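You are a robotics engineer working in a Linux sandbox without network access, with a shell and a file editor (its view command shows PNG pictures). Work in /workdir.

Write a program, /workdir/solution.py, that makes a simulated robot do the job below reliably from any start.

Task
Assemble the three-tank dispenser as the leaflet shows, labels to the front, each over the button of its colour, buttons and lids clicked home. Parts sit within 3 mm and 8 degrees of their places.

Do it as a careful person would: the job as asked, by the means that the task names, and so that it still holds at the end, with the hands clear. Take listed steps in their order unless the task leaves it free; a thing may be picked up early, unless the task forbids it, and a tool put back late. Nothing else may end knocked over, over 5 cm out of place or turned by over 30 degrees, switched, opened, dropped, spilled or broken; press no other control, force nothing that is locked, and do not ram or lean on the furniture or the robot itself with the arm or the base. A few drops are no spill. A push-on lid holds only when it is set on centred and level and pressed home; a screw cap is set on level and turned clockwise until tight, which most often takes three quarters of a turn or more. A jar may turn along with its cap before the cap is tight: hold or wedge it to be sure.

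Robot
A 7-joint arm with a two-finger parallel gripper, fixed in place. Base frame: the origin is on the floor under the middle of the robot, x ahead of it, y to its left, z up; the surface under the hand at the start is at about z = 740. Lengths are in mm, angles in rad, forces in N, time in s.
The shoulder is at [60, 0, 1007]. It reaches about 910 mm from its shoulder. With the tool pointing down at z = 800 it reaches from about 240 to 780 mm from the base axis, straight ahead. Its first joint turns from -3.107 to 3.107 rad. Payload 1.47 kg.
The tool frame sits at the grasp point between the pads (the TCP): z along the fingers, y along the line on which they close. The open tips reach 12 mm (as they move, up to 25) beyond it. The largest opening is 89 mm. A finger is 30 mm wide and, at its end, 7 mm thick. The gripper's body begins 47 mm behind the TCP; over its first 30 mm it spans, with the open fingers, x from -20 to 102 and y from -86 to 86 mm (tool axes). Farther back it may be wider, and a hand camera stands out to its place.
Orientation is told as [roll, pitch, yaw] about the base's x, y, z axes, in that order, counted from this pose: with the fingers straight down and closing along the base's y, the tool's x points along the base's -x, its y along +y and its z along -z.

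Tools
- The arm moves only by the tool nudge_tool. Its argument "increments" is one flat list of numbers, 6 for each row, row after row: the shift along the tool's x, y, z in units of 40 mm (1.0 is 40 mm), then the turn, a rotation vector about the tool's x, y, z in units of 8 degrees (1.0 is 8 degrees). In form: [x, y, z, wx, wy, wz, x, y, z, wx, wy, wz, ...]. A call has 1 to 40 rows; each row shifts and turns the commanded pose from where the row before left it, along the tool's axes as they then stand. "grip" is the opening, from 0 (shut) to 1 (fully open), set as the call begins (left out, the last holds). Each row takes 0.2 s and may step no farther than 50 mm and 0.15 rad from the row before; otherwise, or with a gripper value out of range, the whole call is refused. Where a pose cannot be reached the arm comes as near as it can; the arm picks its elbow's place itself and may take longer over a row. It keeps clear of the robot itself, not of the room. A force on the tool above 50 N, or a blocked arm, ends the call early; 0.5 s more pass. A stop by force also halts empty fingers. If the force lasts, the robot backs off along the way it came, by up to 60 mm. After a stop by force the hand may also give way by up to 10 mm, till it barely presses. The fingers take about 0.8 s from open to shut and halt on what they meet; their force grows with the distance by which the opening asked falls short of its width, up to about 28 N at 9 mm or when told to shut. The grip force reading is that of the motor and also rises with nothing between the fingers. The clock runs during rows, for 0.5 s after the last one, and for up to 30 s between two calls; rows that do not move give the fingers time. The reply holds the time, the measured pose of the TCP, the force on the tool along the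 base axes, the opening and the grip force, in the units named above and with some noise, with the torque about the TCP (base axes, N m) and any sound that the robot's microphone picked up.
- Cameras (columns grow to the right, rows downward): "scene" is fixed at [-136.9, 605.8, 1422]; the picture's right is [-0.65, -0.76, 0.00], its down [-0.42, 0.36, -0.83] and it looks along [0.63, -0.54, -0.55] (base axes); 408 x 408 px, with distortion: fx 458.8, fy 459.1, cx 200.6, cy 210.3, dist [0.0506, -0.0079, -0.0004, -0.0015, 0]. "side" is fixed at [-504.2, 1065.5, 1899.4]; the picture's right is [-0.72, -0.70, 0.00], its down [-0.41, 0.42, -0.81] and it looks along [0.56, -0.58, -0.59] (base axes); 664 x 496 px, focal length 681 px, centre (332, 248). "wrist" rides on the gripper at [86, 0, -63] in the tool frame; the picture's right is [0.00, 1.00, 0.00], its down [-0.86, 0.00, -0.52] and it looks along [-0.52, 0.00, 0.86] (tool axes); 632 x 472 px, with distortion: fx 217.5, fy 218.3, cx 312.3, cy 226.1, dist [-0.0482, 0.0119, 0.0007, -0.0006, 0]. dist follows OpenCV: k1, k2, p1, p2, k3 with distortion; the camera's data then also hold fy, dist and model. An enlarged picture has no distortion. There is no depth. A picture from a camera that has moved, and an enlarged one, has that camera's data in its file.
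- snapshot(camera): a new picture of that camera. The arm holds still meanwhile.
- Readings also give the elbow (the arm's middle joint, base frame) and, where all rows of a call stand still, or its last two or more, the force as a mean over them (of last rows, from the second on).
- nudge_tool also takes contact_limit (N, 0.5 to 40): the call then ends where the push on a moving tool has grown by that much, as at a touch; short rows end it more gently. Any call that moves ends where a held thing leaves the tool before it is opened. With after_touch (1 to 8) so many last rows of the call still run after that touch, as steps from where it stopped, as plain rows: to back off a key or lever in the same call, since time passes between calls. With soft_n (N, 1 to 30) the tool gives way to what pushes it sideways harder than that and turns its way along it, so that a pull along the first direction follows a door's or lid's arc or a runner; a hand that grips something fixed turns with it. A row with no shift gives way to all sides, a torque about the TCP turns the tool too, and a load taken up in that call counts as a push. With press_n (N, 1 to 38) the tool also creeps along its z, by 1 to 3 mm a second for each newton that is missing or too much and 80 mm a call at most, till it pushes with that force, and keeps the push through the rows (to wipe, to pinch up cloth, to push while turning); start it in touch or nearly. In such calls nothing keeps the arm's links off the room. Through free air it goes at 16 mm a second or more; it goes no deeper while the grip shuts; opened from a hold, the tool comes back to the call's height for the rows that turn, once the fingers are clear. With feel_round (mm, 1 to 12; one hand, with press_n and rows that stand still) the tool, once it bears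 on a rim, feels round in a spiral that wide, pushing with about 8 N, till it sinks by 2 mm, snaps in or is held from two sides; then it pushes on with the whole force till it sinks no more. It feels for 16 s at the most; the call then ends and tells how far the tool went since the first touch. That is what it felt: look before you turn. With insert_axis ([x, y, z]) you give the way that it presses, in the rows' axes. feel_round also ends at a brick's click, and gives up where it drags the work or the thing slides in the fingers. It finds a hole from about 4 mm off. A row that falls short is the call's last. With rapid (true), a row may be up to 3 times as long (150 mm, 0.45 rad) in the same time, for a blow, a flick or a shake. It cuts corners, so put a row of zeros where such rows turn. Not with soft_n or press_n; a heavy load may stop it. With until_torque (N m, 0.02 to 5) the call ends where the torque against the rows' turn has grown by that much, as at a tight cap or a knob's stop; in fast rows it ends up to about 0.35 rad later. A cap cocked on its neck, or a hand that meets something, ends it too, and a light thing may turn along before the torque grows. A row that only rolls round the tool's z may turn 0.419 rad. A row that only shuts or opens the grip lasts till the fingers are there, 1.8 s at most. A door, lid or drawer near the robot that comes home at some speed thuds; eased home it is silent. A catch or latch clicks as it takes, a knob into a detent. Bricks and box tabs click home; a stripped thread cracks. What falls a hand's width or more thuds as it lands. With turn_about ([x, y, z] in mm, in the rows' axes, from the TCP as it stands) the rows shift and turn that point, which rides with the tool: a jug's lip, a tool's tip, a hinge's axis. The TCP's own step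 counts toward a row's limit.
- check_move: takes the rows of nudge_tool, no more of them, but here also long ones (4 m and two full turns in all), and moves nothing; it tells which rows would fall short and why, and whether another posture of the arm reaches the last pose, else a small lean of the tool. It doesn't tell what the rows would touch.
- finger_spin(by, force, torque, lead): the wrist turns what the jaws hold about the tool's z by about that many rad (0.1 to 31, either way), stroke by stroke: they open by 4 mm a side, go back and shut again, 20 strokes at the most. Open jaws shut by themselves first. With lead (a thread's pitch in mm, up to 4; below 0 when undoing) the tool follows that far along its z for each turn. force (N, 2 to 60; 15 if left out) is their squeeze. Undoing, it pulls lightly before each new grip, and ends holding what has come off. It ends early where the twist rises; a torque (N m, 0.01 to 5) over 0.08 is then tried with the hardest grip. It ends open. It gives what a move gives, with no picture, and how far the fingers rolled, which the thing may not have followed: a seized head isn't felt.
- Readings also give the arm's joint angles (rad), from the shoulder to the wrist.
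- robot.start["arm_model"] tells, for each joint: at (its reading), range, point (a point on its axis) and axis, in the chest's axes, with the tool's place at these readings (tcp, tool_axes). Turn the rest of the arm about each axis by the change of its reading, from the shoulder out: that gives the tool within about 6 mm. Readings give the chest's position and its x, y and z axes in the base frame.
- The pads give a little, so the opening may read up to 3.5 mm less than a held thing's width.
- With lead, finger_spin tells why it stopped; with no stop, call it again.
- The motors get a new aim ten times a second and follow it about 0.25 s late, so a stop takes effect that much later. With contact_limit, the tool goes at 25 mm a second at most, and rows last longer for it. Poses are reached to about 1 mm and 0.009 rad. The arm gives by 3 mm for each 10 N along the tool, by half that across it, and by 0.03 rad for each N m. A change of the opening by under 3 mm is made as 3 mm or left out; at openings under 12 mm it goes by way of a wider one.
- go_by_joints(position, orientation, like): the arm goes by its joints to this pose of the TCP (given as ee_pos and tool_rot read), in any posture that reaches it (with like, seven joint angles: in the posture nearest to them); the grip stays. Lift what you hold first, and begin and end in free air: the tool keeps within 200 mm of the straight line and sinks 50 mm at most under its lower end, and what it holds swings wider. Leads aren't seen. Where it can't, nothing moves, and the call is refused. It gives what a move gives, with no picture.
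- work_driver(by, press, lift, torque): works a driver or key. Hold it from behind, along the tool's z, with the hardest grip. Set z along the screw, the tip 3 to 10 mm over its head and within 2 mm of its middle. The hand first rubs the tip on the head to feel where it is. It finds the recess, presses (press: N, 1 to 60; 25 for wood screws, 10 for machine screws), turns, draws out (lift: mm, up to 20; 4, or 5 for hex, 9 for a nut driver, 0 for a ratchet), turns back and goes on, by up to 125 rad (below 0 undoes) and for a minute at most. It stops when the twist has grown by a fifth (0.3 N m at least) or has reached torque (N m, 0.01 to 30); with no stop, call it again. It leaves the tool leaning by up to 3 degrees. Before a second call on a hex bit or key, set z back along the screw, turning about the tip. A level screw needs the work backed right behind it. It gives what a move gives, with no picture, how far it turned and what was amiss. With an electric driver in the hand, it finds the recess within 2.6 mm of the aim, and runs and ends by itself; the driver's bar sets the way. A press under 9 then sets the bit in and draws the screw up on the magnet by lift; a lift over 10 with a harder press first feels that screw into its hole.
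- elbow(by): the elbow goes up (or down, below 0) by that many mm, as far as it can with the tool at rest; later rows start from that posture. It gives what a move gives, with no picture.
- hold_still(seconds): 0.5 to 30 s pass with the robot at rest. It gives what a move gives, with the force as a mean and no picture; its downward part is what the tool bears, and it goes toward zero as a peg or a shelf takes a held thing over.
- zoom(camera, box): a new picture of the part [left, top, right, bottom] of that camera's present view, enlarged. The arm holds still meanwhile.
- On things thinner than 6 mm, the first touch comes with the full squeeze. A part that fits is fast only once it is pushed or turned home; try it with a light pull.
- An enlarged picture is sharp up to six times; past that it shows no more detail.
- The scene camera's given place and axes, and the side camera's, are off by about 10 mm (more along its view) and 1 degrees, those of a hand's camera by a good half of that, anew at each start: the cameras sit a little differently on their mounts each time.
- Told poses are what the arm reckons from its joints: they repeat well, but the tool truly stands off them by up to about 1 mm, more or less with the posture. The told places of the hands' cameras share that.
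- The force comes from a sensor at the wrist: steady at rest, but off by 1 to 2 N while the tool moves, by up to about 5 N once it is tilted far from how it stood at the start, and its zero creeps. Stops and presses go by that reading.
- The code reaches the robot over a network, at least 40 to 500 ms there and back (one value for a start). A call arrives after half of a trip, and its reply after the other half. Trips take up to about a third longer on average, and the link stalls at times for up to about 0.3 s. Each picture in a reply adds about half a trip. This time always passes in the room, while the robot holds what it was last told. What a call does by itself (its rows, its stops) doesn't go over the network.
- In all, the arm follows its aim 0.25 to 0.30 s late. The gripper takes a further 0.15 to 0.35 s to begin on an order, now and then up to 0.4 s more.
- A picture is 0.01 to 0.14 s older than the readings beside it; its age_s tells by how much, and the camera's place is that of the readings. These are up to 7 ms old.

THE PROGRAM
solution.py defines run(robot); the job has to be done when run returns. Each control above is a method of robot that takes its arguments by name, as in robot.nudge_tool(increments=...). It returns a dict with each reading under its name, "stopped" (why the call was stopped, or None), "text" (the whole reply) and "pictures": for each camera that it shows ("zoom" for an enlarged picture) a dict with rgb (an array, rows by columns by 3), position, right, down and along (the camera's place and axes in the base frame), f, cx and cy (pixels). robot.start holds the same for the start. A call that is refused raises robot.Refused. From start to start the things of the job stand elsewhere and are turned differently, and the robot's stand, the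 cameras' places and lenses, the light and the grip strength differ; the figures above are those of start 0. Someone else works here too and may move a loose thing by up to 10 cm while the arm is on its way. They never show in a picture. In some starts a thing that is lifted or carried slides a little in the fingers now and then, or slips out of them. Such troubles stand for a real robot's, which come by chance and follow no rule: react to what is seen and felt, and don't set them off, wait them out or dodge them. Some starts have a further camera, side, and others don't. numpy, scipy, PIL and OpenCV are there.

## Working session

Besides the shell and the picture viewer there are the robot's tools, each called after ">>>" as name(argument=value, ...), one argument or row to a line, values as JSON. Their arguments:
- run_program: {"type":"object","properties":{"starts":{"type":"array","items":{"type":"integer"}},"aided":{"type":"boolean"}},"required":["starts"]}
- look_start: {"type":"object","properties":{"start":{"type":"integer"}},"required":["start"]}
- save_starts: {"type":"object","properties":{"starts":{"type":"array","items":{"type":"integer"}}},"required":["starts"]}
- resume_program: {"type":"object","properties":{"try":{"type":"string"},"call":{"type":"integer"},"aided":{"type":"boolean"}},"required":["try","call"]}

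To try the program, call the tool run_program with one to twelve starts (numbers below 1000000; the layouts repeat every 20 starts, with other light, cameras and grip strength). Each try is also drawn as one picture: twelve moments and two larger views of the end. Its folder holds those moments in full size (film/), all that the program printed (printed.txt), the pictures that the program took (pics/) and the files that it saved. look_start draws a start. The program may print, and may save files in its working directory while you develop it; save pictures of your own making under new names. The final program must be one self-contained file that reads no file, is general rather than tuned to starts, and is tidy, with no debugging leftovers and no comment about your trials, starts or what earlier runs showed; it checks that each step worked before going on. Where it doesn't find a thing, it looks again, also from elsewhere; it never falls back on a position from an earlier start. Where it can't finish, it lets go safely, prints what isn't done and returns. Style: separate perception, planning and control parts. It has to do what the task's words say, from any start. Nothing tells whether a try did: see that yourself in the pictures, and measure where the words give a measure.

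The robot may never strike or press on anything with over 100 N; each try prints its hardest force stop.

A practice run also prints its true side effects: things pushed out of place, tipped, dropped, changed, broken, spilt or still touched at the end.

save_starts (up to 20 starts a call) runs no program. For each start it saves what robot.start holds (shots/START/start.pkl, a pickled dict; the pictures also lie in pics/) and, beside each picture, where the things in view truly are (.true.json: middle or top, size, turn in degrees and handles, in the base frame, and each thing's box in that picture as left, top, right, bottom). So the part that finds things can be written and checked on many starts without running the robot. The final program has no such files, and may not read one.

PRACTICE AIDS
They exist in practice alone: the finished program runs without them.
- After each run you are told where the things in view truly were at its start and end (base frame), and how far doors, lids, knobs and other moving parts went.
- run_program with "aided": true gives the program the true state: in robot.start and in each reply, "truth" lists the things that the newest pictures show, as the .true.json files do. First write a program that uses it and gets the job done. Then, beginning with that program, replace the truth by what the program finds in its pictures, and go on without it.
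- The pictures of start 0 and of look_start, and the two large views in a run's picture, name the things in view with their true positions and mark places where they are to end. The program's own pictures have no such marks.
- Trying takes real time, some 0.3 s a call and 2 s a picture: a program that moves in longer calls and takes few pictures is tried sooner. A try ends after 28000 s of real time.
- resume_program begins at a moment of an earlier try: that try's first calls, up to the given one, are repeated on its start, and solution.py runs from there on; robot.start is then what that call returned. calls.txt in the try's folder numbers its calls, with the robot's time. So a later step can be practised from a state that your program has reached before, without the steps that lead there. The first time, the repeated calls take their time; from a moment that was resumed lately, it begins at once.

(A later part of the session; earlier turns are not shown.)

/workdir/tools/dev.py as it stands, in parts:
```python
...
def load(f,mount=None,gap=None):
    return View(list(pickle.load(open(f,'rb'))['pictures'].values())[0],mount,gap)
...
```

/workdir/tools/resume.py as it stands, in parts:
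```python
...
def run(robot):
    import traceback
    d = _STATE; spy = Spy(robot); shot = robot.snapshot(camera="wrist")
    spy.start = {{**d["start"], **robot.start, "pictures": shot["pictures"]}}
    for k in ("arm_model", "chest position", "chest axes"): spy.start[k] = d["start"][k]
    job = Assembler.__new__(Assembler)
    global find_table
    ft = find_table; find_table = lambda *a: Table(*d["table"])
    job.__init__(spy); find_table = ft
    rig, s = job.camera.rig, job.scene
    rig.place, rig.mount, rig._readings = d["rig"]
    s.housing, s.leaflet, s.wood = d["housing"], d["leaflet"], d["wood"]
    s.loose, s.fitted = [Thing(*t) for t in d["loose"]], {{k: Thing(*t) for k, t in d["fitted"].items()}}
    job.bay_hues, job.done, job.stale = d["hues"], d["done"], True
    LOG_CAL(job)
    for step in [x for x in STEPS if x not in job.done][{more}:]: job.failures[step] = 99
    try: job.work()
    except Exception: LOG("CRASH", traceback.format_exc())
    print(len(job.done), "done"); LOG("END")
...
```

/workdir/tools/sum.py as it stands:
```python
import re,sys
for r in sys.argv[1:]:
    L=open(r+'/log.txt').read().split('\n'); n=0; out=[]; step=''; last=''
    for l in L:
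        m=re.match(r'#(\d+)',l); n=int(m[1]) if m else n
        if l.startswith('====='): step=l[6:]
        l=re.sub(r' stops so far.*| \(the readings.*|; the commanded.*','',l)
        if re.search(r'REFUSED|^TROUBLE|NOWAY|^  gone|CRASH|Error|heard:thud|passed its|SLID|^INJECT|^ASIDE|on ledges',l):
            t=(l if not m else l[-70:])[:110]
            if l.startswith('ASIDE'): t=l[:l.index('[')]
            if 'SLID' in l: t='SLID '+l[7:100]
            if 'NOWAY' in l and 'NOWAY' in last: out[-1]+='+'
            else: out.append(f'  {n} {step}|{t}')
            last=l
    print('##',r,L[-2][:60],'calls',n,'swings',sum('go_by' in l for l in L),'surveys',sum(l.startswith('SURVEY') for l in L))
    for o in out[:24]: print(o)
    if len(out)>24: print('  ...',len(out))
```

```bash
cd /workdir; python3 - <<'E'
import cv2, json, numpy as np
d='runs/032_start42/pics/'
names=['394_wrist','399_zoom','401_zoom','404_zoom','424_zoom','430_wrist','432_zoom','435_zoom','438_zoom','441_zoom','459_zoom','462_zoom','465_zoom','470_zoom','507_zoom','510_zoom']
ims=[]
for n in names:
    im=cv2.imread(d+n+'.png'); j=json.load(open(d+n+'.json')); print(n,j['position'])
    s=min(400/im.shape[1],300/im.shape[0]); im=cv2.resize(im,None,fx=s,fy=s,interpolation=cv2.INTER_AREA)
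    c=np.zeros((300,400,3),np.uint8); c[:im.shape[0],:im.shape[1]]=im; cv2.putText(c,n,(5,20),0,0.6,(0,0,255),2); ims.append(c)
cv2.imwrite('/tmp/m.png',np.vstack([np.hstack(ims[i:i+4]) for i in range(0,16,4)]))
E
sed -n 350,440p runs/032_start42/calls.txt | awk '{printf "%s:%s:%s ", $1,$2,substr($4,1,5)}'
```

```text
394_wrist [521.3, 101.3, 942.5]
399_zoom [519.4, 101.6, 829.7]
401_zoom [519.5, 101.5, 830.0]
404_zoom [364.0, 23.2, 973.4]
424_zoom [330.0, 22.9, 1003.7]
430_wrist [530.8, -169.3, 930.6]
432_zoom [531.1, -168.9, 863.2]
435_zoom [530.1, -168.3, 818.3]
438_zoom [530.1, -168.5, 818.9]
441_zoom [354.4, -57.3, 962.3]
459_zoom [330.0, -58.6, 1005.1]
462_zoom [342.1, -108.5, 1003.9]
465_zoom [341.8, -7.4, 1006.3]
470_zoom [339.1, 336.3, 1195.6]
507_zoom [273.9, 71.5, 1025.2]
510_zoom [191.4, -55.4, 987.7]
350:570.9:check 351:577.4:nudge 352:578.6:nudge 353:579.7:nudge 354:579.8:snaps 355:583.2:nudge 356:583.4:zoom 357:584.4:nudge 358:586.9:nudge 359:587.1:zoom 360:589.3:nudge 361:589.4:zoom 362:590.1:check 363:595.4:nudge 364:595.5:zoom 365:596.7:nudge 366:597.8:nudge 367:598.9:nudge 368:599.7:nudge 369:600.6:nudge 370:601.4:nudge 371:603.3:nudge 372:604.6:nudge 373:605.8:nudge 374:607.1:nudge 375:608.3:nudge 376:609.6:nudge 377:610.8:nudge 378:612.1:nudge 379:613.5:nudge 380:614.8:nudge 381:615.0:check 382:616.6:nudge 383:616.7:zoom 384:619.8:check 385:628.5:nudge 386:629.9:nudge 387:631.2:nudge 388:632.2:nudge 389:632.3:snaps 390:635.7:nudge 391:635.8:zoom 392:636.9:nudge 393:639.4:nudge 394:639.5:zoom 395:641.5:nudge 396:641.5:zoom 397:642.3:check 398:647.6:nudge 399:647.7:zoom 400:648.9:nudge 401:649.9:nudge 402:651.2:nudge 403:653.1:nudge 404:654.4:nudge 405:655.7:nudge 406:657.0:nudge 407:658.2:nudge 408:659.5:nudge 409:660.7:nudge 410:662.0:nudge 411:663.2:nudge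 412:664.5:nudge 413:665.8:nudge 414:667.0:nudge 415:667.2:check 416:668.8:nudge 417:668.9:zoom 418:669.3:check 419:671.1:nudge 420:671.2:zoom 421:671.6:check 422:674.0:nudge 423:674.1:zoom 424:675.4:nudge 425:675.5:check 426:682.4:nudge 427:682.7:zoom 428:682.9:zoom 429:683.1:check 430:685.7:nudge 431:685.8:zoom 432:686.0:zoom 433:686.7:check 434:690.4:nudge 435:690.5:zoom 436:690.6:zoom 437:690.9:check 438:693.7:nudge 439:693.8:zoom 440:694.0:zoom 
```

View /tmp/m.png

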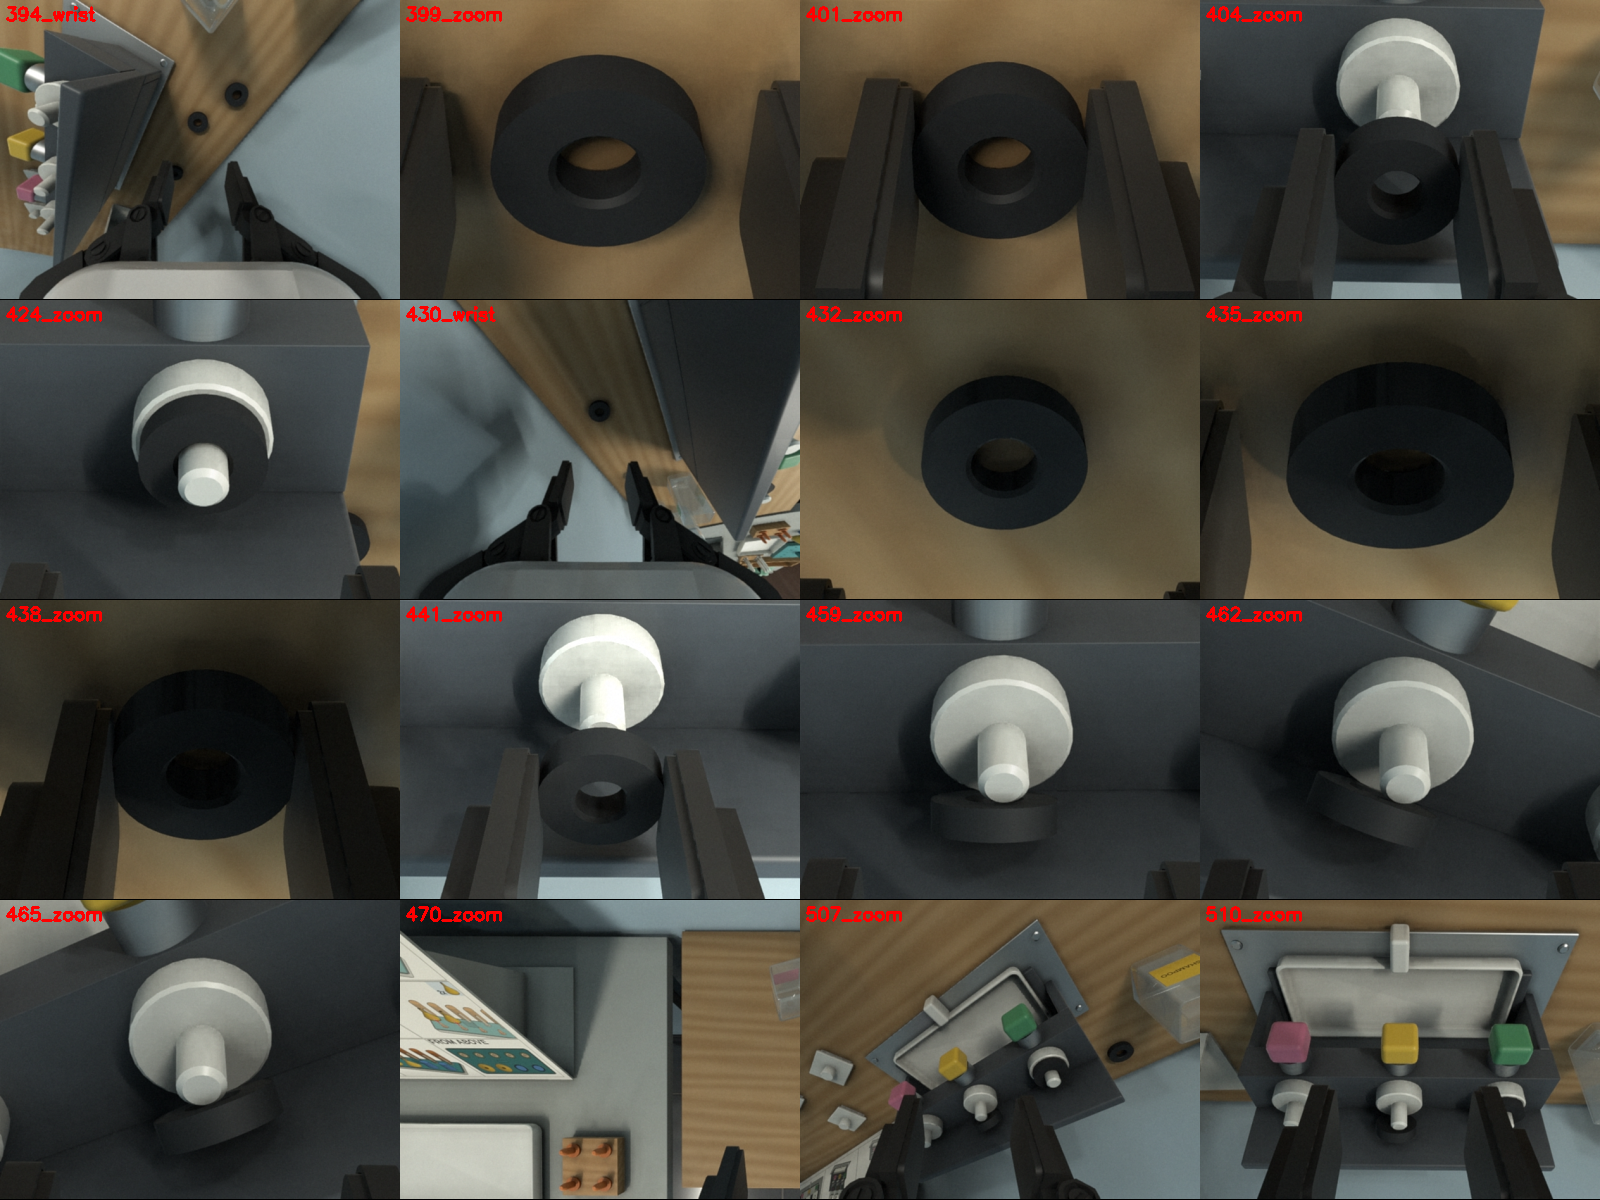

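```bash
cd /workdir; cp solution.py /tmp/final_v1.py; cp -r src src_v6; cat tools/build.sh; cat src/60_control.py; tools/build.sh tools/devlog.py
```

```text
#!/bin/bash
# build.sh [extra files appended]
cd /workdir; cat src/[0-9]*.py "$@" > solution.py
# ======================================================================================
# Control: the arm and its camera
# ======================================================================================

class Trouble(Exception):
    """A step did not go as planned."""


class NoWay(Trouble):
    """The arm can't get to a pose."""


class Missing(Trouble):
    """A part is nowhere to be found."""


# What can end a step: a trouble, or numbers that go wrong on a picture with nothing to fit in it.
MISHAPS = (Trouble, ValueError, LookupError, ArithmeticError, RuntimeError, cv2.error)


class Arm:
    """Moves the hand, and keeps track of the pose that it was last told to take."""

    def __init__(self, robot):
        self.robot, self.clicks, self.loaded = robot, 0, False
        self._read(robot.start)
        self.aim = self.pose.copy()

    def _read(self, reply):
        self.gap, self.angles = reply["finger_gap"], np.array(reply["joint angles"])
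        self.force, self.moment = np.array(reply.get("mean force", reply["force"])), np.array(reply["moment"])
        self.pose = shift(*reply["ee_pos"])
        self.pose[:3, :3] = Rotation.from_euler("xyz", reply["tool_rot"]).as_matrix()
        self.pose = self.pose @ FINGERS_DOWN
        self.clicks += any(word in str(reply.get("heard", "")) for word in ("snap", "click"))

    def _call(self, control, aim, **arguments):
        """Runs a control that should end at the aim. Gives the reason if it ended early."""
        try:
            reply = getattr(self.robot, control)(**arguments)
        except self.robot.Refused as refusal:
            raise NoWay(str(refusal)) from refusal
        self._read(reply)
        short = "out of reach" in reply["text"]
        self.aim = self.pose.copy() if reply["stopped"] or short else aim.copy()
        if short:
            raise NoWay("the arm fell short of its aim")
        return reply["stopped"]

    def _rows(self, poses):
        steps = [untwist(inverse(a) @ b) for a, b in zip([self.aim, *poses], poses)]
        return (np.array(steps) / np.repeat([40.0, deg(8)], 3)).ravel().tolist()

    def _nudge(self, poses, **options):
        for first in range(0, len(poses), 40):
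            some = poses[first:first + 40]
            stopped = self._call("nudge_tool", some[-1], increments=self._rows(some), **options)
            if stopped:
                return stopped
        return None

    def _line(self, target, step):
        angle = np.linalg.norm(untwist(inverse(self.aim) @ target)[3:])
        count = int(max(apart(self.aim, target) / step, angle / 0.1)) + 1
        return [between(self.aim, target, (k + 1) / count) for k in range(count)]

    @property
    def wrist_flipped(self):
        """Tells whether the wrist is bent over backward, where it soon runs out of range."""
        return self.angles[5] < -0.7 or abs(self.angles[4]) > 2

    def reaches(self, course, then=()):
        """Tells whether the arm, as it stands, can follow a course and then go to some more poses."""
        some = course[::-(len(course) // (40 - len(then)) + 1)][::-1] + list(then)
        try:
            return "every row is in reach" in self.robot.check_move(increments=self._rows(some))["text"]
        except self.robot.Refused:
            return False

    def follow(self, poses):
        stopped = self._nudge(poses)
        if stopped:
            raise Trouble(stopped)

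    def move(self, target, step=20.0, rest=0):
        """Goes along a straight line, and stands still for some rows."""
        for _ in range(3):
            stopped = self._nudge(self._line(target, step) + [target] * rest)
            if not stopped:
                return
            tips_came_off = "left the tool" in stopped and not self.loaded   # off what they had pressed
            if not tips_came_off:
                break
        raise Trouble(stopped)

    def feel(self, target, limit=5.0, step=4.0):
        """Goes slowly along a straight line. Tells whether it was stopped on the way."""
        return bool(self._nudge(self._line(target, step), contact_limit=limit))

    def approach(self, target):
        """Goes slowly to a pose that should be free."""
        if self.feel(target, 6.0, 8.0):
            raise Trouble("the hand met something on its way")

    def settle(self, target, within=0.5, free=UP):
        """Corrects the aim until the hand is at the target; along one direction less exactly."""
        for _ in range(3):
            error = untwist(inverse(self.pose) @ target)
            off = self.pose[:3, :3] @ error[:3]
            if np.linalg.norm(off - 0.5 * free * (off @ free)) < within and np.linalg.norm(error[3:]) < 0.013:
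                break
            self.move(self.aim @ twist(error * (1.0 if np.linalg.norm(off) > 2 else 0.6)))

    def push(self, way, step, unloaded):
        """Pushes on by a step and gives way to side forces. Gives the force against the way."""
        load = self.force - unloaded
        side = load - way * (load @ way)
        self.move(shift(*way * step + (0.2 * side).clip(-1.5, 1.5)) @ self.aim, rest=2)
        return -(self.force - unloaded) @ way

    def feel_round(self, way):
        """Feels round for the opening with what the hand holds."""
        self._nudge([self.aim] * 2, press_n=10, feel_round=4, insert_axis=(way @ self.aim[:3, :3]).tolist())
        self.aim = self.pose.copy()

    def relax(self, unloaded):
        """Eases off until the hand hardly bears on anything."""
        for _ in range(5):
            load = self.force - unloaded
            if np.linalg.norm(load) < 4:
                break
            self.move(between(self.aim, self.pose, 0.8) if np.linalg.norm(load) > 10
                      else shift(*0.25 * load) @ self.aim, rest=2)

    def grip(self, gap):
        self._nudge([self.aim], grip=float(np.clip(gap / FULL_GAP, 0, 1)))
        self.loaded = gap == 0 and self.gap > 2

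    def rest(self):
        """Stands still and gives the force. Stops leave the aim in doubt: a free hand tells it anew."""
        self._nudge([self.aim] * 2)
        if np.linalg.norm(self.force) < 6 and apart(self.aim, self.pose) > 1.5:
            LOG("  resync", (self.pose - self.aim)[:3, 3])
            self.aim = self.pose.copy()
        return self.force

    def swing(self, pose, posture):
        """Goes to a pose by the joints. The shoulder only turns along while the elbow is out to one side."""
        if abs(self.angles[1]) < 0.2 and abs(self.angles[0] - posture[0]) > 0.6:
            self._call("elbow", self.aim, by=-30)
        angles = Rotation.from_matrix((pose @ FINGERS_DOWN)[:3, :3]).as_euler("xyz")
        stopped = self._call("go_by_joints", pose, position=pose[:3, 3].tolist(),
                             orientation=angles.tolist(), like=posture.tolist())
        if stopped:
            raise Trouble(stopped)


class Camera:
    """Takes the wrist camera's pictures."""

    def __init__(self, arm):
        self.arm, self.rig = arm, Rig()
        self.lens = arm.robot.start["pictures"]["wrist"]
        self.size = np.array(self.lens["rgb"].shape[1::-1])

    def view(self, picture):
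        return View(picture, self.rig, self.arm.pose, self.arm.gap)

    def whole(self):
        return self.view(self.arm.robot.snapshot(camera="wrist")["pictures"]["wrist"])

    def part(self, middle, times):
        """A picture that is enlarged so many times about a pixel."""
        half = self.size / 2 / np.clip(times, 1, 6)
        middle = np.clip(middle, half, self.size - half)
        corners = np.r_[middle - half, middle + half].round().astype(int)
        return self.view(self.arm.robot.zoom(camera="wrist", box=corners.tolist())["pictures"]["zoom"])

    def halves(self):
        """Two enlarged pictures of what the gripper leaves in sight."""
        return [self.part(self.size * (x, 0.37), 2) for x in (0.26, 0.74)]

    def close(self, points, margin=8.0):
        """An enlarged picture that holds these points, with a margin in mm."""
        local = apply(inverse(self.arm.pose @ self.rig.place @ self.rig.mount), points)
        depth = local[:, 2:].clip(40)
        flat = (local[:, :2] / depth).clip(-1.5, 1.5)
        flat *= 1 + self.lens["dist"][0] * (flat ** 2).sum(1, keepdims=True)
        low, high = (flat - margin / depth).min(0), (flat + margin / depth).max(0)
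        middle = (low + high) / 2 * self.lens["f"] + (self.lens["cx"], self.lens["cy"])
        return self.part(middle, (self.size / (high - low) / self.lens["f"]).min())
```

>>> run_program(
  starts=[42,43],
  aided=true,
)

```text
start 42: the program ran to its end; ended at 4602 s after 3128 calls; force stops 1, the hardest at 98 N; side effects: triple seal0 on the floor; picture: runs/033_start42/film.png
truly, at the start (base frame, mm): drip tray middle [307.0, 252.0, 752.0], turned -59.0 degrees; valve middle [315.0, -27.0, 770.0], turned 100.0 degrees; seal ring middle [577.0, -86.0, 744.0], turned 58.0 degrees; green label tank middle [584.0, 242.0, 785.0], turned -65.0 degrees; valve middle [570.0, -169.0, 770.0], turned -135.0 degrees; seal ring middle [588.0, 92.0, 744.0], turned -34.0 degrees; yellow label tank middle [500.0, 160.0, 785.0], turned -101.0 degrees; valve middle [442.0, -432.0, 770.0], turned 145.0 degrees; seal ring middle [562.0, 28.0, 744.0], turned 58.0 degrees; pink label tank middle [519.0, 337.0, 785.0], turned 105.0 degrees; green push button middle [252.0, -317.0, 753.0], turned -89.0 degrees; tank lid middle [345.0, -246.0, 752.0], turned -162.0 degrees; yellow push button middle [242.0, -372.0, 753.0], turned -103.0 degrees; tank lid middle [431.0, -336.0, 752.0], turned -80.0 degrees; pink push button middle [311.0, -310.0, 753.0], turned -94.0 degrees; tank lid middle [337.0, -374.0, 752.0], turned -76.0 degrees
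truly, at the end (base frame, mm): drip tray middle [332.0, 199.0, 752.0], turned -91.0 degrees; valve middle [450.0, 25.0, 838.0], turned -124.0 degrees; green label tank middle [451.0, 25.0, 903.0], turned -90.0 degrees; valve middle [449.0, -135.0, 838.0], turned 180.0 degrees; seal ring middle [451.0, -56.0, 854.0], turned -78.0 degrees; yellow label tank middle [451.0, -56.0, 903.0], turned -91.0 degrees; valve middle [451.0, -56.0, 838.0], turned 169.0 degrees; seal ring middle [451.0, 25.0, 854.0], turned -39.0 degrees; pink label tank middle [519.0, 337.0, 785.0], turned 105.0 degrees; green push button middle [410.0, 25.0, 824.0], turned -90.0 degrees; tank lid middle [451.0, 25.0, 954.0], turned -90.0 degrees; yellow push button middle [410.0, -55.0, 824.0], turned -90.0 degrees; tank lid middle [451.0, -56.0, 954.0], turned -91.0 degrees; pink push button middle [410.0, -135.0, 824.0], turned -90.0 degrees; tank lid middle [337.0, -374.0, 752.0], turned -76.0 degrees
Not done: tray, right ring, right tank, right lid

start 43: the program ran to its end; ended at 1196 s after 793 calls; force stops 0; side effects: none; picture: runs/033_start43/film.png
truly, at the start (base frame, mm): drip tray middle [417.0, 374.0, 752.0], turned 67.0 degrees; valve middle [516.0, -446.0, 770.0], turned 100.0 degrees; seal ring middle [358.0, 148.0, 744.0], turned -113.0 degrees; green label tank middle [558.0, 286.0, 785.0], turned -84.0 degrees; valve middle [384.0, 54.0, 770.0], turned -15.0 degrees; seal ring middle [677.0, 201.0, 744.0], turned -118.0 degrees; yellow label tank middle [543.0, 195.0, 785.0], turned 70.0 degrees; valve middle [564.0, -291.0, 770.0], turned 11.0 degrees; seal ring middle [670.0, 279.0, 744.0], turned 148.0 degrees; pink label tank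 middle [647.0, 390.0, 785.0], turned 152.0 degrees; green push button middle [445.0, -209.0, 753.0], turned -95.0 degrees; tank lid middle [549.0, -219.0, 752.0], turned -126.0 degrees; yellow push button middle [347.0, -343.0, 753.0], turned -107.0 degrees; tank lid middle [447.0, -300.0, 752.0], turned -65.0 degrees; pink push button middle [345.0, -235.0, 753.0], turned -114.0 degrees; tank lid middle [408.0, -411.0, 752.0], turned -102.0 degrees
truly, at the end (base frame, mm): drip tray middle [516.0, -4.0, 757.0], turned -90.0 degrees; valve middle [550.0, 75.0, 838.0], turned 173.0 degrees; seal ring middle [549.0, 75.0, 854.0], turned -98.0 degrees; green label tank middle [550.0, 75.0, 903.0], turned -90.0 degrees; valve middle [551.0, -5.0, 838.0], turned -12.0 degrees; seal ring middle [549.0, -85.0, 854.0], turned 132.0 degrees; yellow label tank middle [550.0, -5.0, 903.0], turned -90.0 degrees; valve middle [550.0, -85.0, 838.0], turned 11.0 degrees; seal ring middle [551.0, -5.0, 854.0], turned 124.0 degrees; pink label tank middle [550.0, -85.0, 903.0], turned -90.0 degrees; green push button middle [510.0, 75.0, 824.0], turned -90.0 degrees; tank lid middle [550.0, -85.0, 954.0], turned -180.0 degrees; yellow push button middle [510.0, -5.0, 824.0], turned -90.0 degrees; tank lid middle [550.0, -5.0, 954.0], turned -90.0 degrees; pink push button middle [510.0, -85.0, 824.0], turned -90.0 degrees; tank lid middle [550.0, 75.0, 954.0], turned 0.0 degrees
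The dispenser is assembled.
```

```bash
cd /workdir; python3 tools/sum.py runs/033_start42 runs/033_start43 | cut -c1-260 | head -90
```

```text
## runs/033_start42 END real 4957 cpu 416 calls 3128 swings 10 surveys 9
  67 tray 1|ASIDE valve 0 
  314 ring 0|TROUBLE ring 0 stopped in row 3: the held thing left the tool
  365 ring 0|  on ledges [('ring', 0, [451.0, 23.0, 850.0], 0.75)]
  430 ring 1|stopped in row 3: the force on the tool passed its limit at 98 N (the 
  430 ring 1|TROUBLE ring 1 stopped in row 3: the force on the tool passed its limit at 98 N
  480 ring 1|  on ledges [('ring', 0, [450.0, -56.0, 851.0], 0.85)]
  504 ring 1|TROUBLE ring 1 stopped in row 4: the held thing left the tool
  505 ring 1|p 0.0 20.7 J [0.17, -0.23, -0.32, 2.42, -0.06, 0.92, 3.04]  heard:thud
  554 ring 1|  on ledges []
  599 ring 1|  on ledges []
  647 ring 1|  on ledges [('ring', 90, [439.0, 43.0, 760.0], 0.63)]
  705 ring 2|ASIDE tray 0 
  712 ring 2|TROUBLE ring 2 the tray has to go back in first 
  763 tray 1|  on ledges []
  808 tray 1|  on ledges []
  864 tray 1|ASIDE tray 0 
  883 tray 1|ASIDE tray 0 
  902 tray 1|ASIDE tray 0 
  921 tray 1|ASIDE tray 0 
  940 tray 1|ASIDE tray 0 
  960 tray 1|ASIDE tray 0 
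  979 tray 1|ASIDE tray 0 
  998 tray 1|ASIDE tray 0 
  1018 tray 1|ASIDE tray 0 
  ... 148
## runs/033_start43 END real 1440 cpu 94 calls 793 swings 15 surveys 3
  67 tray 1|ASIDE valve 0 
  150 button 1|TROUBLE button 1 the button is no longer where it was 
  202 button 1|ASIDE button 0 
  468 ring 2|TROUBLE ring 2 stopped in row 10: the held thing left the tool
  622 tank 2|ASIDE tank 0 
```

```bash
cd /workdir; grep -n "=====\|TROUBLE" runs/033_start42/log.txt | cut -c1-150 | head -70
```

```text
46:===== tray 1
110:===== button 0
157:===== button 1
196:===== button 2
234:===== valve 0
270:===== valve 1
305:===== valve 2
339:===== ring 0
371:TROUBLE ring 0 stopped in row 3: the held thing left the tool; the commanded pose is now the measured one 
374:===== ring 0
469:===== ring 1
504:TROUBLE ring 1 stopped in row 3: the force on the tool passed its limit at 98 N (the readings are from after the stop); the commanded pose is now 
507:===== ring 1
583:TROUBLE ring 1 stopped in row 4: the held thing left the tool; the commanded pose is now the measured one 
586:===== ring 1
759:===== ring 2
785:TROUBLE ring 2 the tray has to go back in first 
788:===== tray 1
1142:TROUBLE tray 1 the way to the tray can't be cleared 
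1145:===== tray 1
1376:TROUBLE tray 1 the way to the tray can't be cleared 
1379:===== tray 1
1614:TROUBLE tray 1 the way to the tray can't be cleared 
1617:===== tray 1
1848:TROUBLE tray 1 the way to the tray can't be cleared 
1851:===== tray 1
2082:TROUBLE tray 1 the way to the tray can't be cleared 
2085:===== tray 1
2316:TROUBLE tray 1 the way to the tray can't be cleared 
2319:===== tray 1
2550:TROUBLE tray 1 the way to the tray can't be cleared 
2553:===== tray 1
2785:TROUBLE tray 1 the way to the tray can't be cleared 
2788:===== ring 2
2789:TROUBLE ring 2 the ring can't be taken up 
2791:===== ring 2
2792:TROUBLE ring 2 the ring can't be taken up 
2794:===== ring 2
2795:TROUBLE ring 2 the ring can't be taken up 
2797:===== ring 2
2798:TROUBLE ring 2 the ring can't be taken up 
2800:===== ring 2
2801:TROUBLE ring 2 the ring can't be taken up 
2803:===== ring 2
2804:TROUBLE ring 2 the ring can't be taken up 
2806:===== ring 2
2807:TROUBLE ring 2 the ring can't be taken up 
2809:===== tank 0
2854:===== tank 1
2893:===== lid 0
2935:===== lid 1
2972:===== tray 1
3207:TROUBLE tray 1 the way to the tray can't be cleared 
3210:===== tray 1
3440:TROUBLE tray 1 the way to the tray can't be cleared 
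3443:===== tray 1
3674:TROUBLE tray 1 the way to the tray can't be cleared 
3677:===== button 0
3682:===== button 1
3687:===== button 2
3692:===== ring 2
3693:TROUBLE ring 2 the ring can't be taken up 
3695:===== ring 2
3696:TROUBLE ring 2 the ring can't be taken up 
3698:===== ring 2
3699:TROUBLE ring 2 the ring can't be taken up 
3701:===== lid 0
3706:===== lid 1
```

```bash
cd /workdir; sed -n 339,373p runs/033_start42/log.txt | sed 's/ J \[[^]]*\]//' | cut -c1-270
```

```text
===== ring 0
PICK ring 0 [562.85  27.1  740.  ] cost 0.82 gap 46 [562.85  27.1  765.55  -0.    -0.   -60.11]
#290 nudge incre=[-10.0, -39.7, 39.3, -20.8, 7.4, -277.5, 40] -> 443.2 [544.7, 8.2, 907.4] [-0.3, -0.5, -81.5] F [-0.1, -0.1, 0.1] M [0.02, 0.0, 0.02] gap 20.8 0.1 
#291 nudge incre=[12.6, 22.8, 28.9, -0.1, 0.6, -21.4, 4] -> 444.6 [563.4, 26.8, 878.6] [-0.1, 0.0, -60.4] F [-0.3, -0.2, 0.3] M [0.04, -0.05, 0.02] gap 20.8 0.1 
#292 nudge incre=[0.0, 0.0, 0.0, 0.0, 0.0, 0.0, 1] grip=0.52 -> 445.9 [563.4, 26.9, 878.6] [-0.1, 0.0, -60.4] F [-0.32, -0.17, 0.21] M [0.04, -0.03, 0.03] gap 45.6 0.0 
#293 nudge incre=[0.0, 0.0, 0.0, 0.0, 0.0, 0.0, 2] -> 446.9 [563.4, 26.8, 878.6] [-0.1, 0.0, -60.4] F [-0.31, -0.16, 0.22] M [0.0, -0.05, 0.02] gap 45.6 0.1 
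#294 snapshot  T valve [450.0, 25.0, 838.0] rel [54.5, -99.4, 40.8] yaw -111.0 tilt 0 
#295 nudge incre=[0.0, -0.0, 67.6, -0.0, 0.0, 0.0, 9] conta=6.0 -> 450.5 [563.1, 26.8, 811.2] [-0.1, 0.1, -60.4] F [0.0, -0.2, 0.1] M [0.04, 0.02, 0.01] gap 45.6 0.1 
#296 zoom [260, 188, 370, 270] T seal ring [562.0, 28.0, 744.0] rel [1.5, -0.2, 67.2] yaw 58.0 tilt 0 
  seen (0.92, 1.0, -0.76, 0.02) [-0.39 -0.51  0.    0.   -0.   -0.  ]
#297 nudge incre=[0.4, -0.5, 0.0, -0.0, -0.0, 0.0, 1] -> 451.5 [563.4, 26.8, 811.4] [-0.1, 0.0, -60.4] F [-0.1, -0.3, 0.1] M [0.04, 0.0, 0.02] gap 45.6 0.0 
#298 nudge incre=[0.0, -0.0, 45.0, -0.0, -0.0, 0.0, 6] conta=6.0 -> 454.0 [562.4, 27.8, 765.8] [-0.2, 0.1, -60.4] F [0.5, -0.4, 0.4] M [0.07, 0.08, 0.02] gap 45.6 0.1 
#299 zoom [260, 233, 370, 315] T seal ring [562.0, 28.0, 744.0] rel [0.3, -0.2, 21.8] yaw 58.0 tilt 0 
  seen (0.88, 1.0, -0.75, 0.02) [-0.01  0.14 -0.    0.   -0.   -0.  ]
#300 nudge incre=[0.0, 0.0, 0.0, 0.0, 0.0, 0.0, 1] grip=0.0 -> 455.7 [562.5, 27.6, 766.3] [-0.1, 0.1, -60.4] F [0.21, -0.44, 0.62] M [0.06, 0.08, 0.02] gap 28.8 28.3 
#301 zoom [255, 228, 375, 317] T seal ring [563.0, 28.0, 744.0] rel [0.1, 0.7, 22.3] yaw 58.0 tilt 0 
  gripped 0.74 214 [ 1.26  0.35 -0.74  0.11 -0.12  0.54]
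#303 nudge incre=[105.0, -41.4, -143.6, 0.2, 0.1, -59.6, 22] -> 461.4 [449.2, 23.6, 910.0] [0.1, 0.3, -0.5] F [0.0, -0.2, 0.2] M [0.04, 0.01, 0.02] gap 28.8 28.3 
#304 zoom [234, 199, 398, 322] T seal ring [449.0, 24.0, 888.0] rel [0.1, 0.4, 22.0] yaw 118.0 tilt 0 
  hold 0.83 158 [ 0.5  -0.32 -1.5  -0.04 -0.83 -0.  ] | slid 0.83 158 [ 0.7  -0.32 -1.69 -0.04 -1.   -0.  ] 
  seat 0.8 257 [ 0.21  0.15 -0.35 -0.    0.   -0.01]
#305 nudge incre=[-0.1, 0.5, -1.2, -0.0, 0.8, 0.0, 1] -> 462.5 [450.3, 24.3, 911.7] [0.3, 1.0, -0.5] F [0.4, -0.1, 0.1] M [0.01, 0.07, 0.02] gap 28.8 28.2 
#306 nudge incre=[0.0, 0.0, 0.0, 0.0, 0.0, 0.0, 2] -> 463.6 [449.9, 24.3, 911.4] [0.3, 1.0, -0.5] F [0.26, 0.02, 0.12] M [-0.02, 0.04, 0.02] gap 28.8 28.0 
#307 nudge incre=[-0.2, 0.0, 10.0, 0.0, 0.0, -0.0, 2] conta=6.0 -> 464.6 [449.4, 24.1, 902.0] [0.3, 1.0, -0.6] F [-0.1, -0.1, 0.0] M [0.01, -0.01, 0.02] gap 28.8 27.8 
#308 nudge incre=[0.3, 0.2, 0.9, 0.2, -0.1, -0.1, 1] -> 465.5 [449.5, 24.4, 901.1] [-0.2, 0.8, -0.5] F [0.0, -0.3, 0.1] M [0.04, 0.0, 0.02] gap 28.8 28.1 
#309 nudge incre=[0.3, 0.1, 0.4, -0.1, 0.1, 0.0, 1] -> 466.3 [448.7, 25.4, 900.0] [-0.2, 0.8, -0.5] F [0.2, -0.2, 0.0] M [0.04, 0.03, 0.01] gap 28.8 27.5 
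#310 nudge incre=[-0.1, -0.5, -0.3, -0.1, 0.1, 0.0, 1] -> 467.2 [449.4, 24.3, 900.9] [-0.1, 0.8, -0.6] F [0.3, -0.2, 0.3] M [0.03, 0.03, 0.01] gap 28.8 27.8 
#311 nudge incre=[-0.5, 0.1, 27.0, 0.0, 0.0, 0.0, 11] conta=5.0 -> 469.0 [449.4, 24.6, 891.9] [-0.2, 0.8, -0.5] F [0.1, -0.3, 0.1] M [0.05, 0.02, 0.03] gap 31.3 28.1 stopped in row 6: the force on the tool changed by as much as was aske
  felt [ -0.47  -0.09 -14.43]
#312 nudge incre=[-0.0, -0.1, 3.0, 0.0, 0.0, 0.0, 3] -> 470.3 [449.1, 24.3, 891.8] [-0.1, 0.6, -0.5] F [0.7, 0.36, 3.2] M [0.06, 0.02, 0.02] gap 31.9 28.0 
#313 nudge incre=[-0.1, 0.1, 3.0, 0.0, 0.0, 0.0, 3] -> 471.6 [449.2, 24.3, 886.6] [-0.2, 0.8, -0.5] F [0.5, -0.23, 0.36] M [0.04, -0.02, 0.02] gap 31.9 27.7 
#314 nudge incre=[-0.1, -0.0, 3.0, 0.0, 0.0, 0.0, 3] -> 473.0 [448.9, 23.9, 885.0] [-0.1, 0.8, -0.6] F [-0.55, 0.61, 2.39] M [0.03, 0.03, 0.01] gap 11.5 28.1 stopped in row 3: the held thing left the tool; the commanded pose is 
TROUBLE ring 0 stopped in row 3: the held thing left the tool; the commanded pose is now the measured one 
#315 nudge incre=[0.0, 0.0, 0.0, 0.0, 0.0, 0.0, 2] -> 474.0 [448.9, 24.0, 885.0] [-0.2, 0.8, -0.5] F [0.24, -0.22, 0.35] M [0.02, 0.04, 0.01] gap 11.5 28.0 
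#316 nudge incre=[0.0, 0.0, 0.0, 0.0, 0.0, 0.0, 1] grip=0.23 -> 475.3 [448.9, 24.0, 885.0] [-0.2, 0.8, -0.5] F [0.23, -0.17, 0.31] M [0.02, 0.01, 0.01] gap 20.8 0.0 
```

```bash
cd /workdir; sed -n 469,507p runs/033_start42/log.txt | sed 's/ J \[[^]]*\]//' | cut -c1-270; sed -n 562,586p runs/033_start42/log.txt | sed 's/ J \[[^]]*\]//' | cut -c1-270
```

```text
===== ring 1
PICK ring 0 [577.41 -86.58 740.  ] cost 1.23 gap 46 [577.28 -86.8  767.4    4.18  -7.26  59.8 ]
#404 nudge incre=[-13.4, -19.0, 30.6, 38.8, -0.0, 276.0, 40] -> 631.3 [543.7, -65.9, 924.0] [0.5, -7.9, 81.1] F [-0.4, -0.1, 0.2] M [0.02, -0.04, 0.01] gap 40.3 0.1 
#405 nudge incre=[9.9, -39.6, 42.7, 3.0, -0.0, 21.2, 5] -> 633.0 [577.6, -86.2, 880.2] [0.3, -7.7, 60.0] F [-0.6, 0.0, 0.3] M [-0.01, -0.09, 0.02] gap 40.3 0.0 
#406 nudge incre=[0.0, 0.0, 0.0, 0.0, 0.0, 0.0, 1] grip=0.52 -> 634.2 [576.6, -86.4, 880.3] [0.3, -7.7, 60.0] F [-0.75, 0.06, 0.35] M [-0.02, -0.1, 0.02] gap 45.6 0.1 
#407 nudge incre=[0.0, 0.0, 0.0, 0.0, 0.0, 0.0, 2] -> 635.2 [576.6, -86.4, 880.2] [0.3, -7.7, 60.0] F [-0.77, 0.07, 0.39] M [-0.02, -0.06, 0.01] gap 45.6 0.0 
#408 snapshot  T seal ring [577.0, -86.0, 744.0] rel [17.8, -0.8, 135.0] yaw 58.0 tilt 0 
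#409 nudge incre=[9.4, 0.0, 67.0, -0.0, -0.0, 0.0, 9] conta=6.0 -> 638.8 [577.5, -86.2, 813.0] [0.3, -7.7, 60.0] F [-0.3, -0.2, 0.8] M [0.02, -0.03, 0.04] gap 45.6 0.1 
#410 zoom [259, 175, 370, 258] T seal ring [577.0, -86.0, 744.0] rel [9.4, 0.2, 68.4] yaw 58.0 tilt 0 
  seen (0.97, 1.0, -0.85, 0.01) [-0.    0.21  0.    0.   -0.   -0.  ]
#411 nudge incre=[0.0, 0.2, -0.0, -0.0, -0.0, 0.0, 1] -> 639.9 [577.5, -86.3, 813.4] [0.3, -7.7, 60.0] F [-0.4, -0.3, 0.7] M [0.04, -0.05, 0.04] gap 45.6 0.0 
#412 nudge incre=[6.3, -0.0, 44.6, -0.0, -0.0, -0.0, 6] conta=6.0 -> 642.3 [576.7, -85.7, 768.6] [0.3, -7.7, 60.0] F [-0.5, -0.4, 0.2] M [0.05, -0.07, 0.02] gap 45.6 0.0 
#413 nudge incre=[0.5, -0.5, 0.7, 0.2, -0.2, 0.1, 1] -> 643.2 [577.3, -86.8, 767.8] [-0.1, -8.1, 60.1] F [-0.7, -0.1, 0.4] M [0.01, -0.09, 0.01] gap 45.6 0.0 
#414 zoom [264, 227, 369, 306] T seal ring [577.0, -86.0, 744.0] rel [2.8, 0.7, 23.6] yaw 58.0 tilt 0 
  seen (0.96, 1.0, -1.22, 0.01) [-0.14  0.21 -0.    0.   -0.    0.  ]
#415 nudge incre=[0.0, 0.0, 0.0, 0.0, 0.0, 0.0, 1] grip=0.0 -> 645.5 [577.3, -86.9, 768.2] [-0.1, -8.1, 60.1] F [-0.76, -0.24, 0.91] M [0.0, -0.08, 0.01] gap 28.8 27.5 
#416 zoom [259, 223, 374, 308] T seal ring [578.0, -87.0, 744.0] rel [3.2, -0.6, 24.0] yaw 58.0 tilt 0 
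  gripped 0.68 219 [ 1.17 -0.16 -0.8   0.11  0.14 -0.69]
#418 nudge incre=[58.2, 90.6, -154.6, 8.3, 0.2, 58.5, 24] -> 651.8 [448.4, -54.3, 912.7] [-0.4, -8.0, 0.9] F [-0.2, 0.1, -0.1] M [-0.02, -0.02, 0.03] gap 28.8 28.0 
#419 zoom [232, 188, 399, 313] T seal ring [449.0, -54.0, 888.0] rel [2.8, 0.5, 24.5] yaw -1.0 tilt 0 
  hold 0.8 149 [ 0.54  0.06 -1.1  -0.   -0.35 -0.  ] | slid 0.79 149 [ 2.66  0.15 -2.71  0.03 -1.62  0.  ] 
  seat 0.62 310 [ 0.25  0.14 -0.2   0.    0.   -0.08]
#420 nudge incre=[-0.0, 0.1, -0.9, 0.0, 0.3, 0.1, 1] -> 653.0 [448.5, -54.2, 914.3] [-0.4, -8.0, 0.9] F [0.2, 0.1, 0.0] M [-0.02, 0.04, 0.02] gap 28.8 27.7 
#421 nudge incre=[0.0, 0.0, 0.0, 0.0, 0.0, 0.0, 2] -> 654.0 [448.5, -54.2, 914.2] [-0.4, -8.0, 0.9] F [0.02, 0.15, 0.08] M [-0.02, 0.02, 0.02] gap 28.8 27.9 
  resync [0.06 1.18 2.09]
#422 nudge incre=[1.8, -1.1, 12.0, -0.3, 0.2, 0.3, 2] conta=6.0 -> 655.1 [448.5, -54.7, 901.4] [-0.1, -7.3, 0.4] F [-0.2, 0.2, 0.1] M [-0.03, 0.0, 0.02] gap 28.8 27.9 
#423 nudge incre=[-0.0, -0.4, -0.4, -0.0, -0.3, -0.1, 1] -> 656.0 [448.9, -55.9, 902.6] [0.1, -7.9, 0.3] F [-0.3, 0.0, 0.2] M [-0.01, -0.03, 0.02] gap 28.8 28.1 
#424 nudge incre=[0.3, 0.3, 0.3, 0.1, 0.1, -0.2, 1] -> 656.9 [447.5, -55.2, 901.6] [-0.1, -7.4, 0.9] F [-0.4, -0.1, 0.3] M [0.0, -0.05, 0.03] gap 28.8 27.8 
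#425 nudge incre=[-0.6, -0.1, -0.2, 0.0, -0.2, 0.2, 1] -> 657.8 [448.6, -54.7, 901.5] [0.1, -7.8, 0.8] F [0.0, 0.0, 0.1] M [-0.01, 0.0, 0.02] gap 28.8 28.4 
#426 nudge incre=[3.9, 0.1, 26.7, 0.0, 0.0, 0.0, 11] conta=5.0 -> 659.6 [449.0, -55.7, 893.3] [0.1, -7.8, 0.8] F [-0.3, -0.2, 0.2] M [0.02, -0.03, 0.02] gap 31.5 27.4 stopped in row 6: the force on the tool changed by as much as was aske
  felt [ -0.56   0.32 -14.19]
#427 nudge incre=[0.5, -0.1, 3.0, 0.0, 0.0, 0.0, 3] -> 660.9 [448.0, -55.2, 891.0] [0.1, -7.8, 0.8] F [0.1, -0.13, 0.38] M [0.01, 0.0, 0.03] gap 31.9 27.7 
#428 nudge incre=[0.4, -0.1, 3.0, 0.0, 0.0, 0.0, 3] -> 662.1 [448.0, -55.4, 888.1] [0.1, -7.8, 0.9] F [0.14, -0.1, 0.48] M [0.03, 0.0, 0.04] gap 31.9 28.1 
#429 nudge incre=[0.4, -0.1, 3.0, 0.0, 0.0, 0.0, 3] -> 663.4 [448.1, -55.2, 885.0] [0.1, -7.8, 0.9] F [-0.03, -0.07, 0.13] M [0.0, 0.0, 0.02] gap 31.9 27.8 
#430 nudge incre=[0.4, -0.0, 3.0, 0.0, 0.0, 0.0, 3] -> 665.4 [449.7, -54.4, 892.8] [-0.5, -8.6, 1.1] F [-6.18, 0.63, 12.13] M [-0.03, -0.03, 0.03] gap 0.0 21.8 stopped in row 3: the force on the tool passed its limit at 98 N (the  stops so far:1, the hardest at 98 N
TROUBLE ring 1 stopped in row 3: the force on the tool passed its limit at 98 N (the readings are from after the stop); the commanded pose is now the measured one 
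#431 nudge incre=[0.0, 0.0, 0.0, 0.0, 0.0, 0.0, 2] -> 666.5 [449.2, -54.5, 892.8] [-0.5, -8.4, 1.1] F [1.0, 0.12, 4.82] M [-0.03, -0.03, 0.03] gap 0.0 21.9  stops so far:1, the hardest at 98 N
#432 nudge incre=[0.0, 0.0, 0.0, 0.0, 0.0, 0.0, 1] grip=0.1 -> 668.2 [449.0, -54.4, 893.0] [-0.5, -8.3, 1.1] F [-0.35, 0.17, 0.96] M [-0.02, -0.02, 0.02] gap 8.0 0.1  stops so far:1, the hardest at 98 N
===== ring 1
  hole 180 [0.2, 0.06, 0.01, 0.01, 0.07]
  tank 0 0.4619711886939941
  hole 0 []
  hole 180 [0.02, 0.06, 0.0, 0.05, 0.21]
  tank 0 1.7142452551352154
PICK ring 0 [450.49 -56.48 850.83] cost 0.82 gap 46 [450.03 -56.89 876.37   0.93  -1.02   0.03]
#492 nudge incre=[49.8, 63.2, -2.3, 26.2, 9.0, 238.0, 37] -> 786.9 [449.9, -56.9, 922.2] [1.1, -1.1, 0.1] F [-0.6, 0.1, 0.2] M [-0.02, -0.08, 0.01] gap 8.0 0.1  stops so far:1, the hardest at 98 N
#493 nudge incre=[0.0, 0.0, 0.0, 0.0, 0.0, 0.0, 1] grip=0.52 -> 788.3 [449.8, -56.8, 922.2] [1.1, -1.0, 0.1] F [-0.48, 0.08, 0.21] M [-0.04, -0.05, 0.01] gap 46.0 0.0  stops so far:1, the hardest at 98 N
#494 nudge incre=[0.0, 0.0, 0.0, 0.0, 0.0, 0.0, 2] -> 789.4 [449.8, -56.8, 922.2] [1.1, -1.0, 0.1] F [-0.47, 0.08, 0.19] M [-0.01, -0.07, 0.01] gap 46.0 0.1  stops so far:1, the hardest at 98 N
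#495 snapshot  T seal ring [450.0, -56.0, 854.0] rel [1.0, -0.5, 68.2] yaw 1.0 tilt 0 
#496 nudge incre=[0.0, 0.0, 0.0, 0.0, 0.0, -0.0, 1] conta=6.0 -> 790.4 [449.8, -56.8, 922.2] [1.1, -1.0, 0.1] F [-0.47, 0.09, 0.21] M [-0.05, -0.07, 0.01] gap 46.0 0.1  stops so far:1, the hardest at 98 N
#497 zoom [259, 188, 368, 270] T seal ring [450.0, -56.0, 854.0] rel [1.0, -0.5, 68.2] yaw 1.0 tilt 0 
  seen (0.54, 1.0, -0.41, 0.02) [-5.71 -1.2  -0.   -0.    0.    0.  ]
#498 nudge incre=[5.7, -1.2, 0.0, 0.0, 0.0, -0.0, 1] -> 791.5 [444.5, -57.8, 922.2] [1.1, -1.1, 0.1] F [-0.4, 0.3, 0.0] M [-0.04, -0.02, 0.01] gap 46.0 0.0  stops so far:1, the hardest at 98 N
#499 nudge incre=[0.8, -0.7, 45.0, 0.0, 0.0, 0.0, 6] conta=6.0 -> 794.0 [444.9, -57.9, 876.7] [1.1, -1.0, 0.1] F [-0.2, 0.0, 0.1] M [-0.02, -0.01, 0.02] gap 46.0 0.1  stops so far:1, the hardest at 98 N
#500 zoom [260, 231, 370, 314] T seal ring [450.0, -56.0, 854.0] rel [-4.7, 1.5, 22.8] yaw 1.0 tilt 0 
  seen (0.89, 1.0, -0.9, 0.02) [ 4.69  1.51 -0.   -0.    0.    0.  ]
#501 nudge incre=[0.0, 0.0, 0.0, 0.0, 0.0, 0.0, 1] grip=0.0 -> 796.3 [444.9, -57.0, 877.4] [1.2, -1.1, 0.1] F [-0.25, 1.51, 1.13] M [0.11, -0.03, 0.03] gap 31.9 28.1  stops so far:1, the hardest at 98 N
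#502 zoom [254, 227, 373, 316] T seal ring [450.0, -57.0, 854.0] rel [-4.7, -0.5, 23.5] yaw 2.0 tilt 0 
  gripped 0.27 181 [-1.22 -1.35 -1.11 -0.28  0.06 -0.46]
#504 nudge incre=[-7.7, 4.4, -33.2, 0.6, 1.0, -0.5, 6] -> 798.1 [444.9, -57.7, 918.7] [1.1, -1.1, 0.1] F [0.0, -0.2, 0.5] M [0.03, 0.03, 0.01] gap 0.0 20.5 stopped in row 4: the held thing left the tool; the commanded pose is  stops so far:1, the hardest at 98 N
TROUBLE ring 1 stopped in row 4: the held thing left the tool; the commanded pose is now the measured one 
#505 nudge incre=[0.0, 0.0, 0.0, 0.0, 0.0, 0.0, 2] -> 799.1 [444.9, -57.8, 918.7] [1.1, -1.1, 0.1] F [0.05, -0.03, 0.28] M [-0.03, 0.01, 0.01] gap 0.0 20.7  heard:thud stops so far:1, the hardest at 98 N
#506 nudge incre=[0.0, 0.0, 0.0, 0.0, 0.0, 0.0, 1] grip=0.1 -> 800.4 [444.9, -57.8, 918.7] [1.1, -1.0, 0.1] F [0.03, -0.01, 0.28] M [-0.02, 0.01, 0.02] gap 10.1 0.1  stops so far:1, the hardest at 98 N
===== ring 1
```

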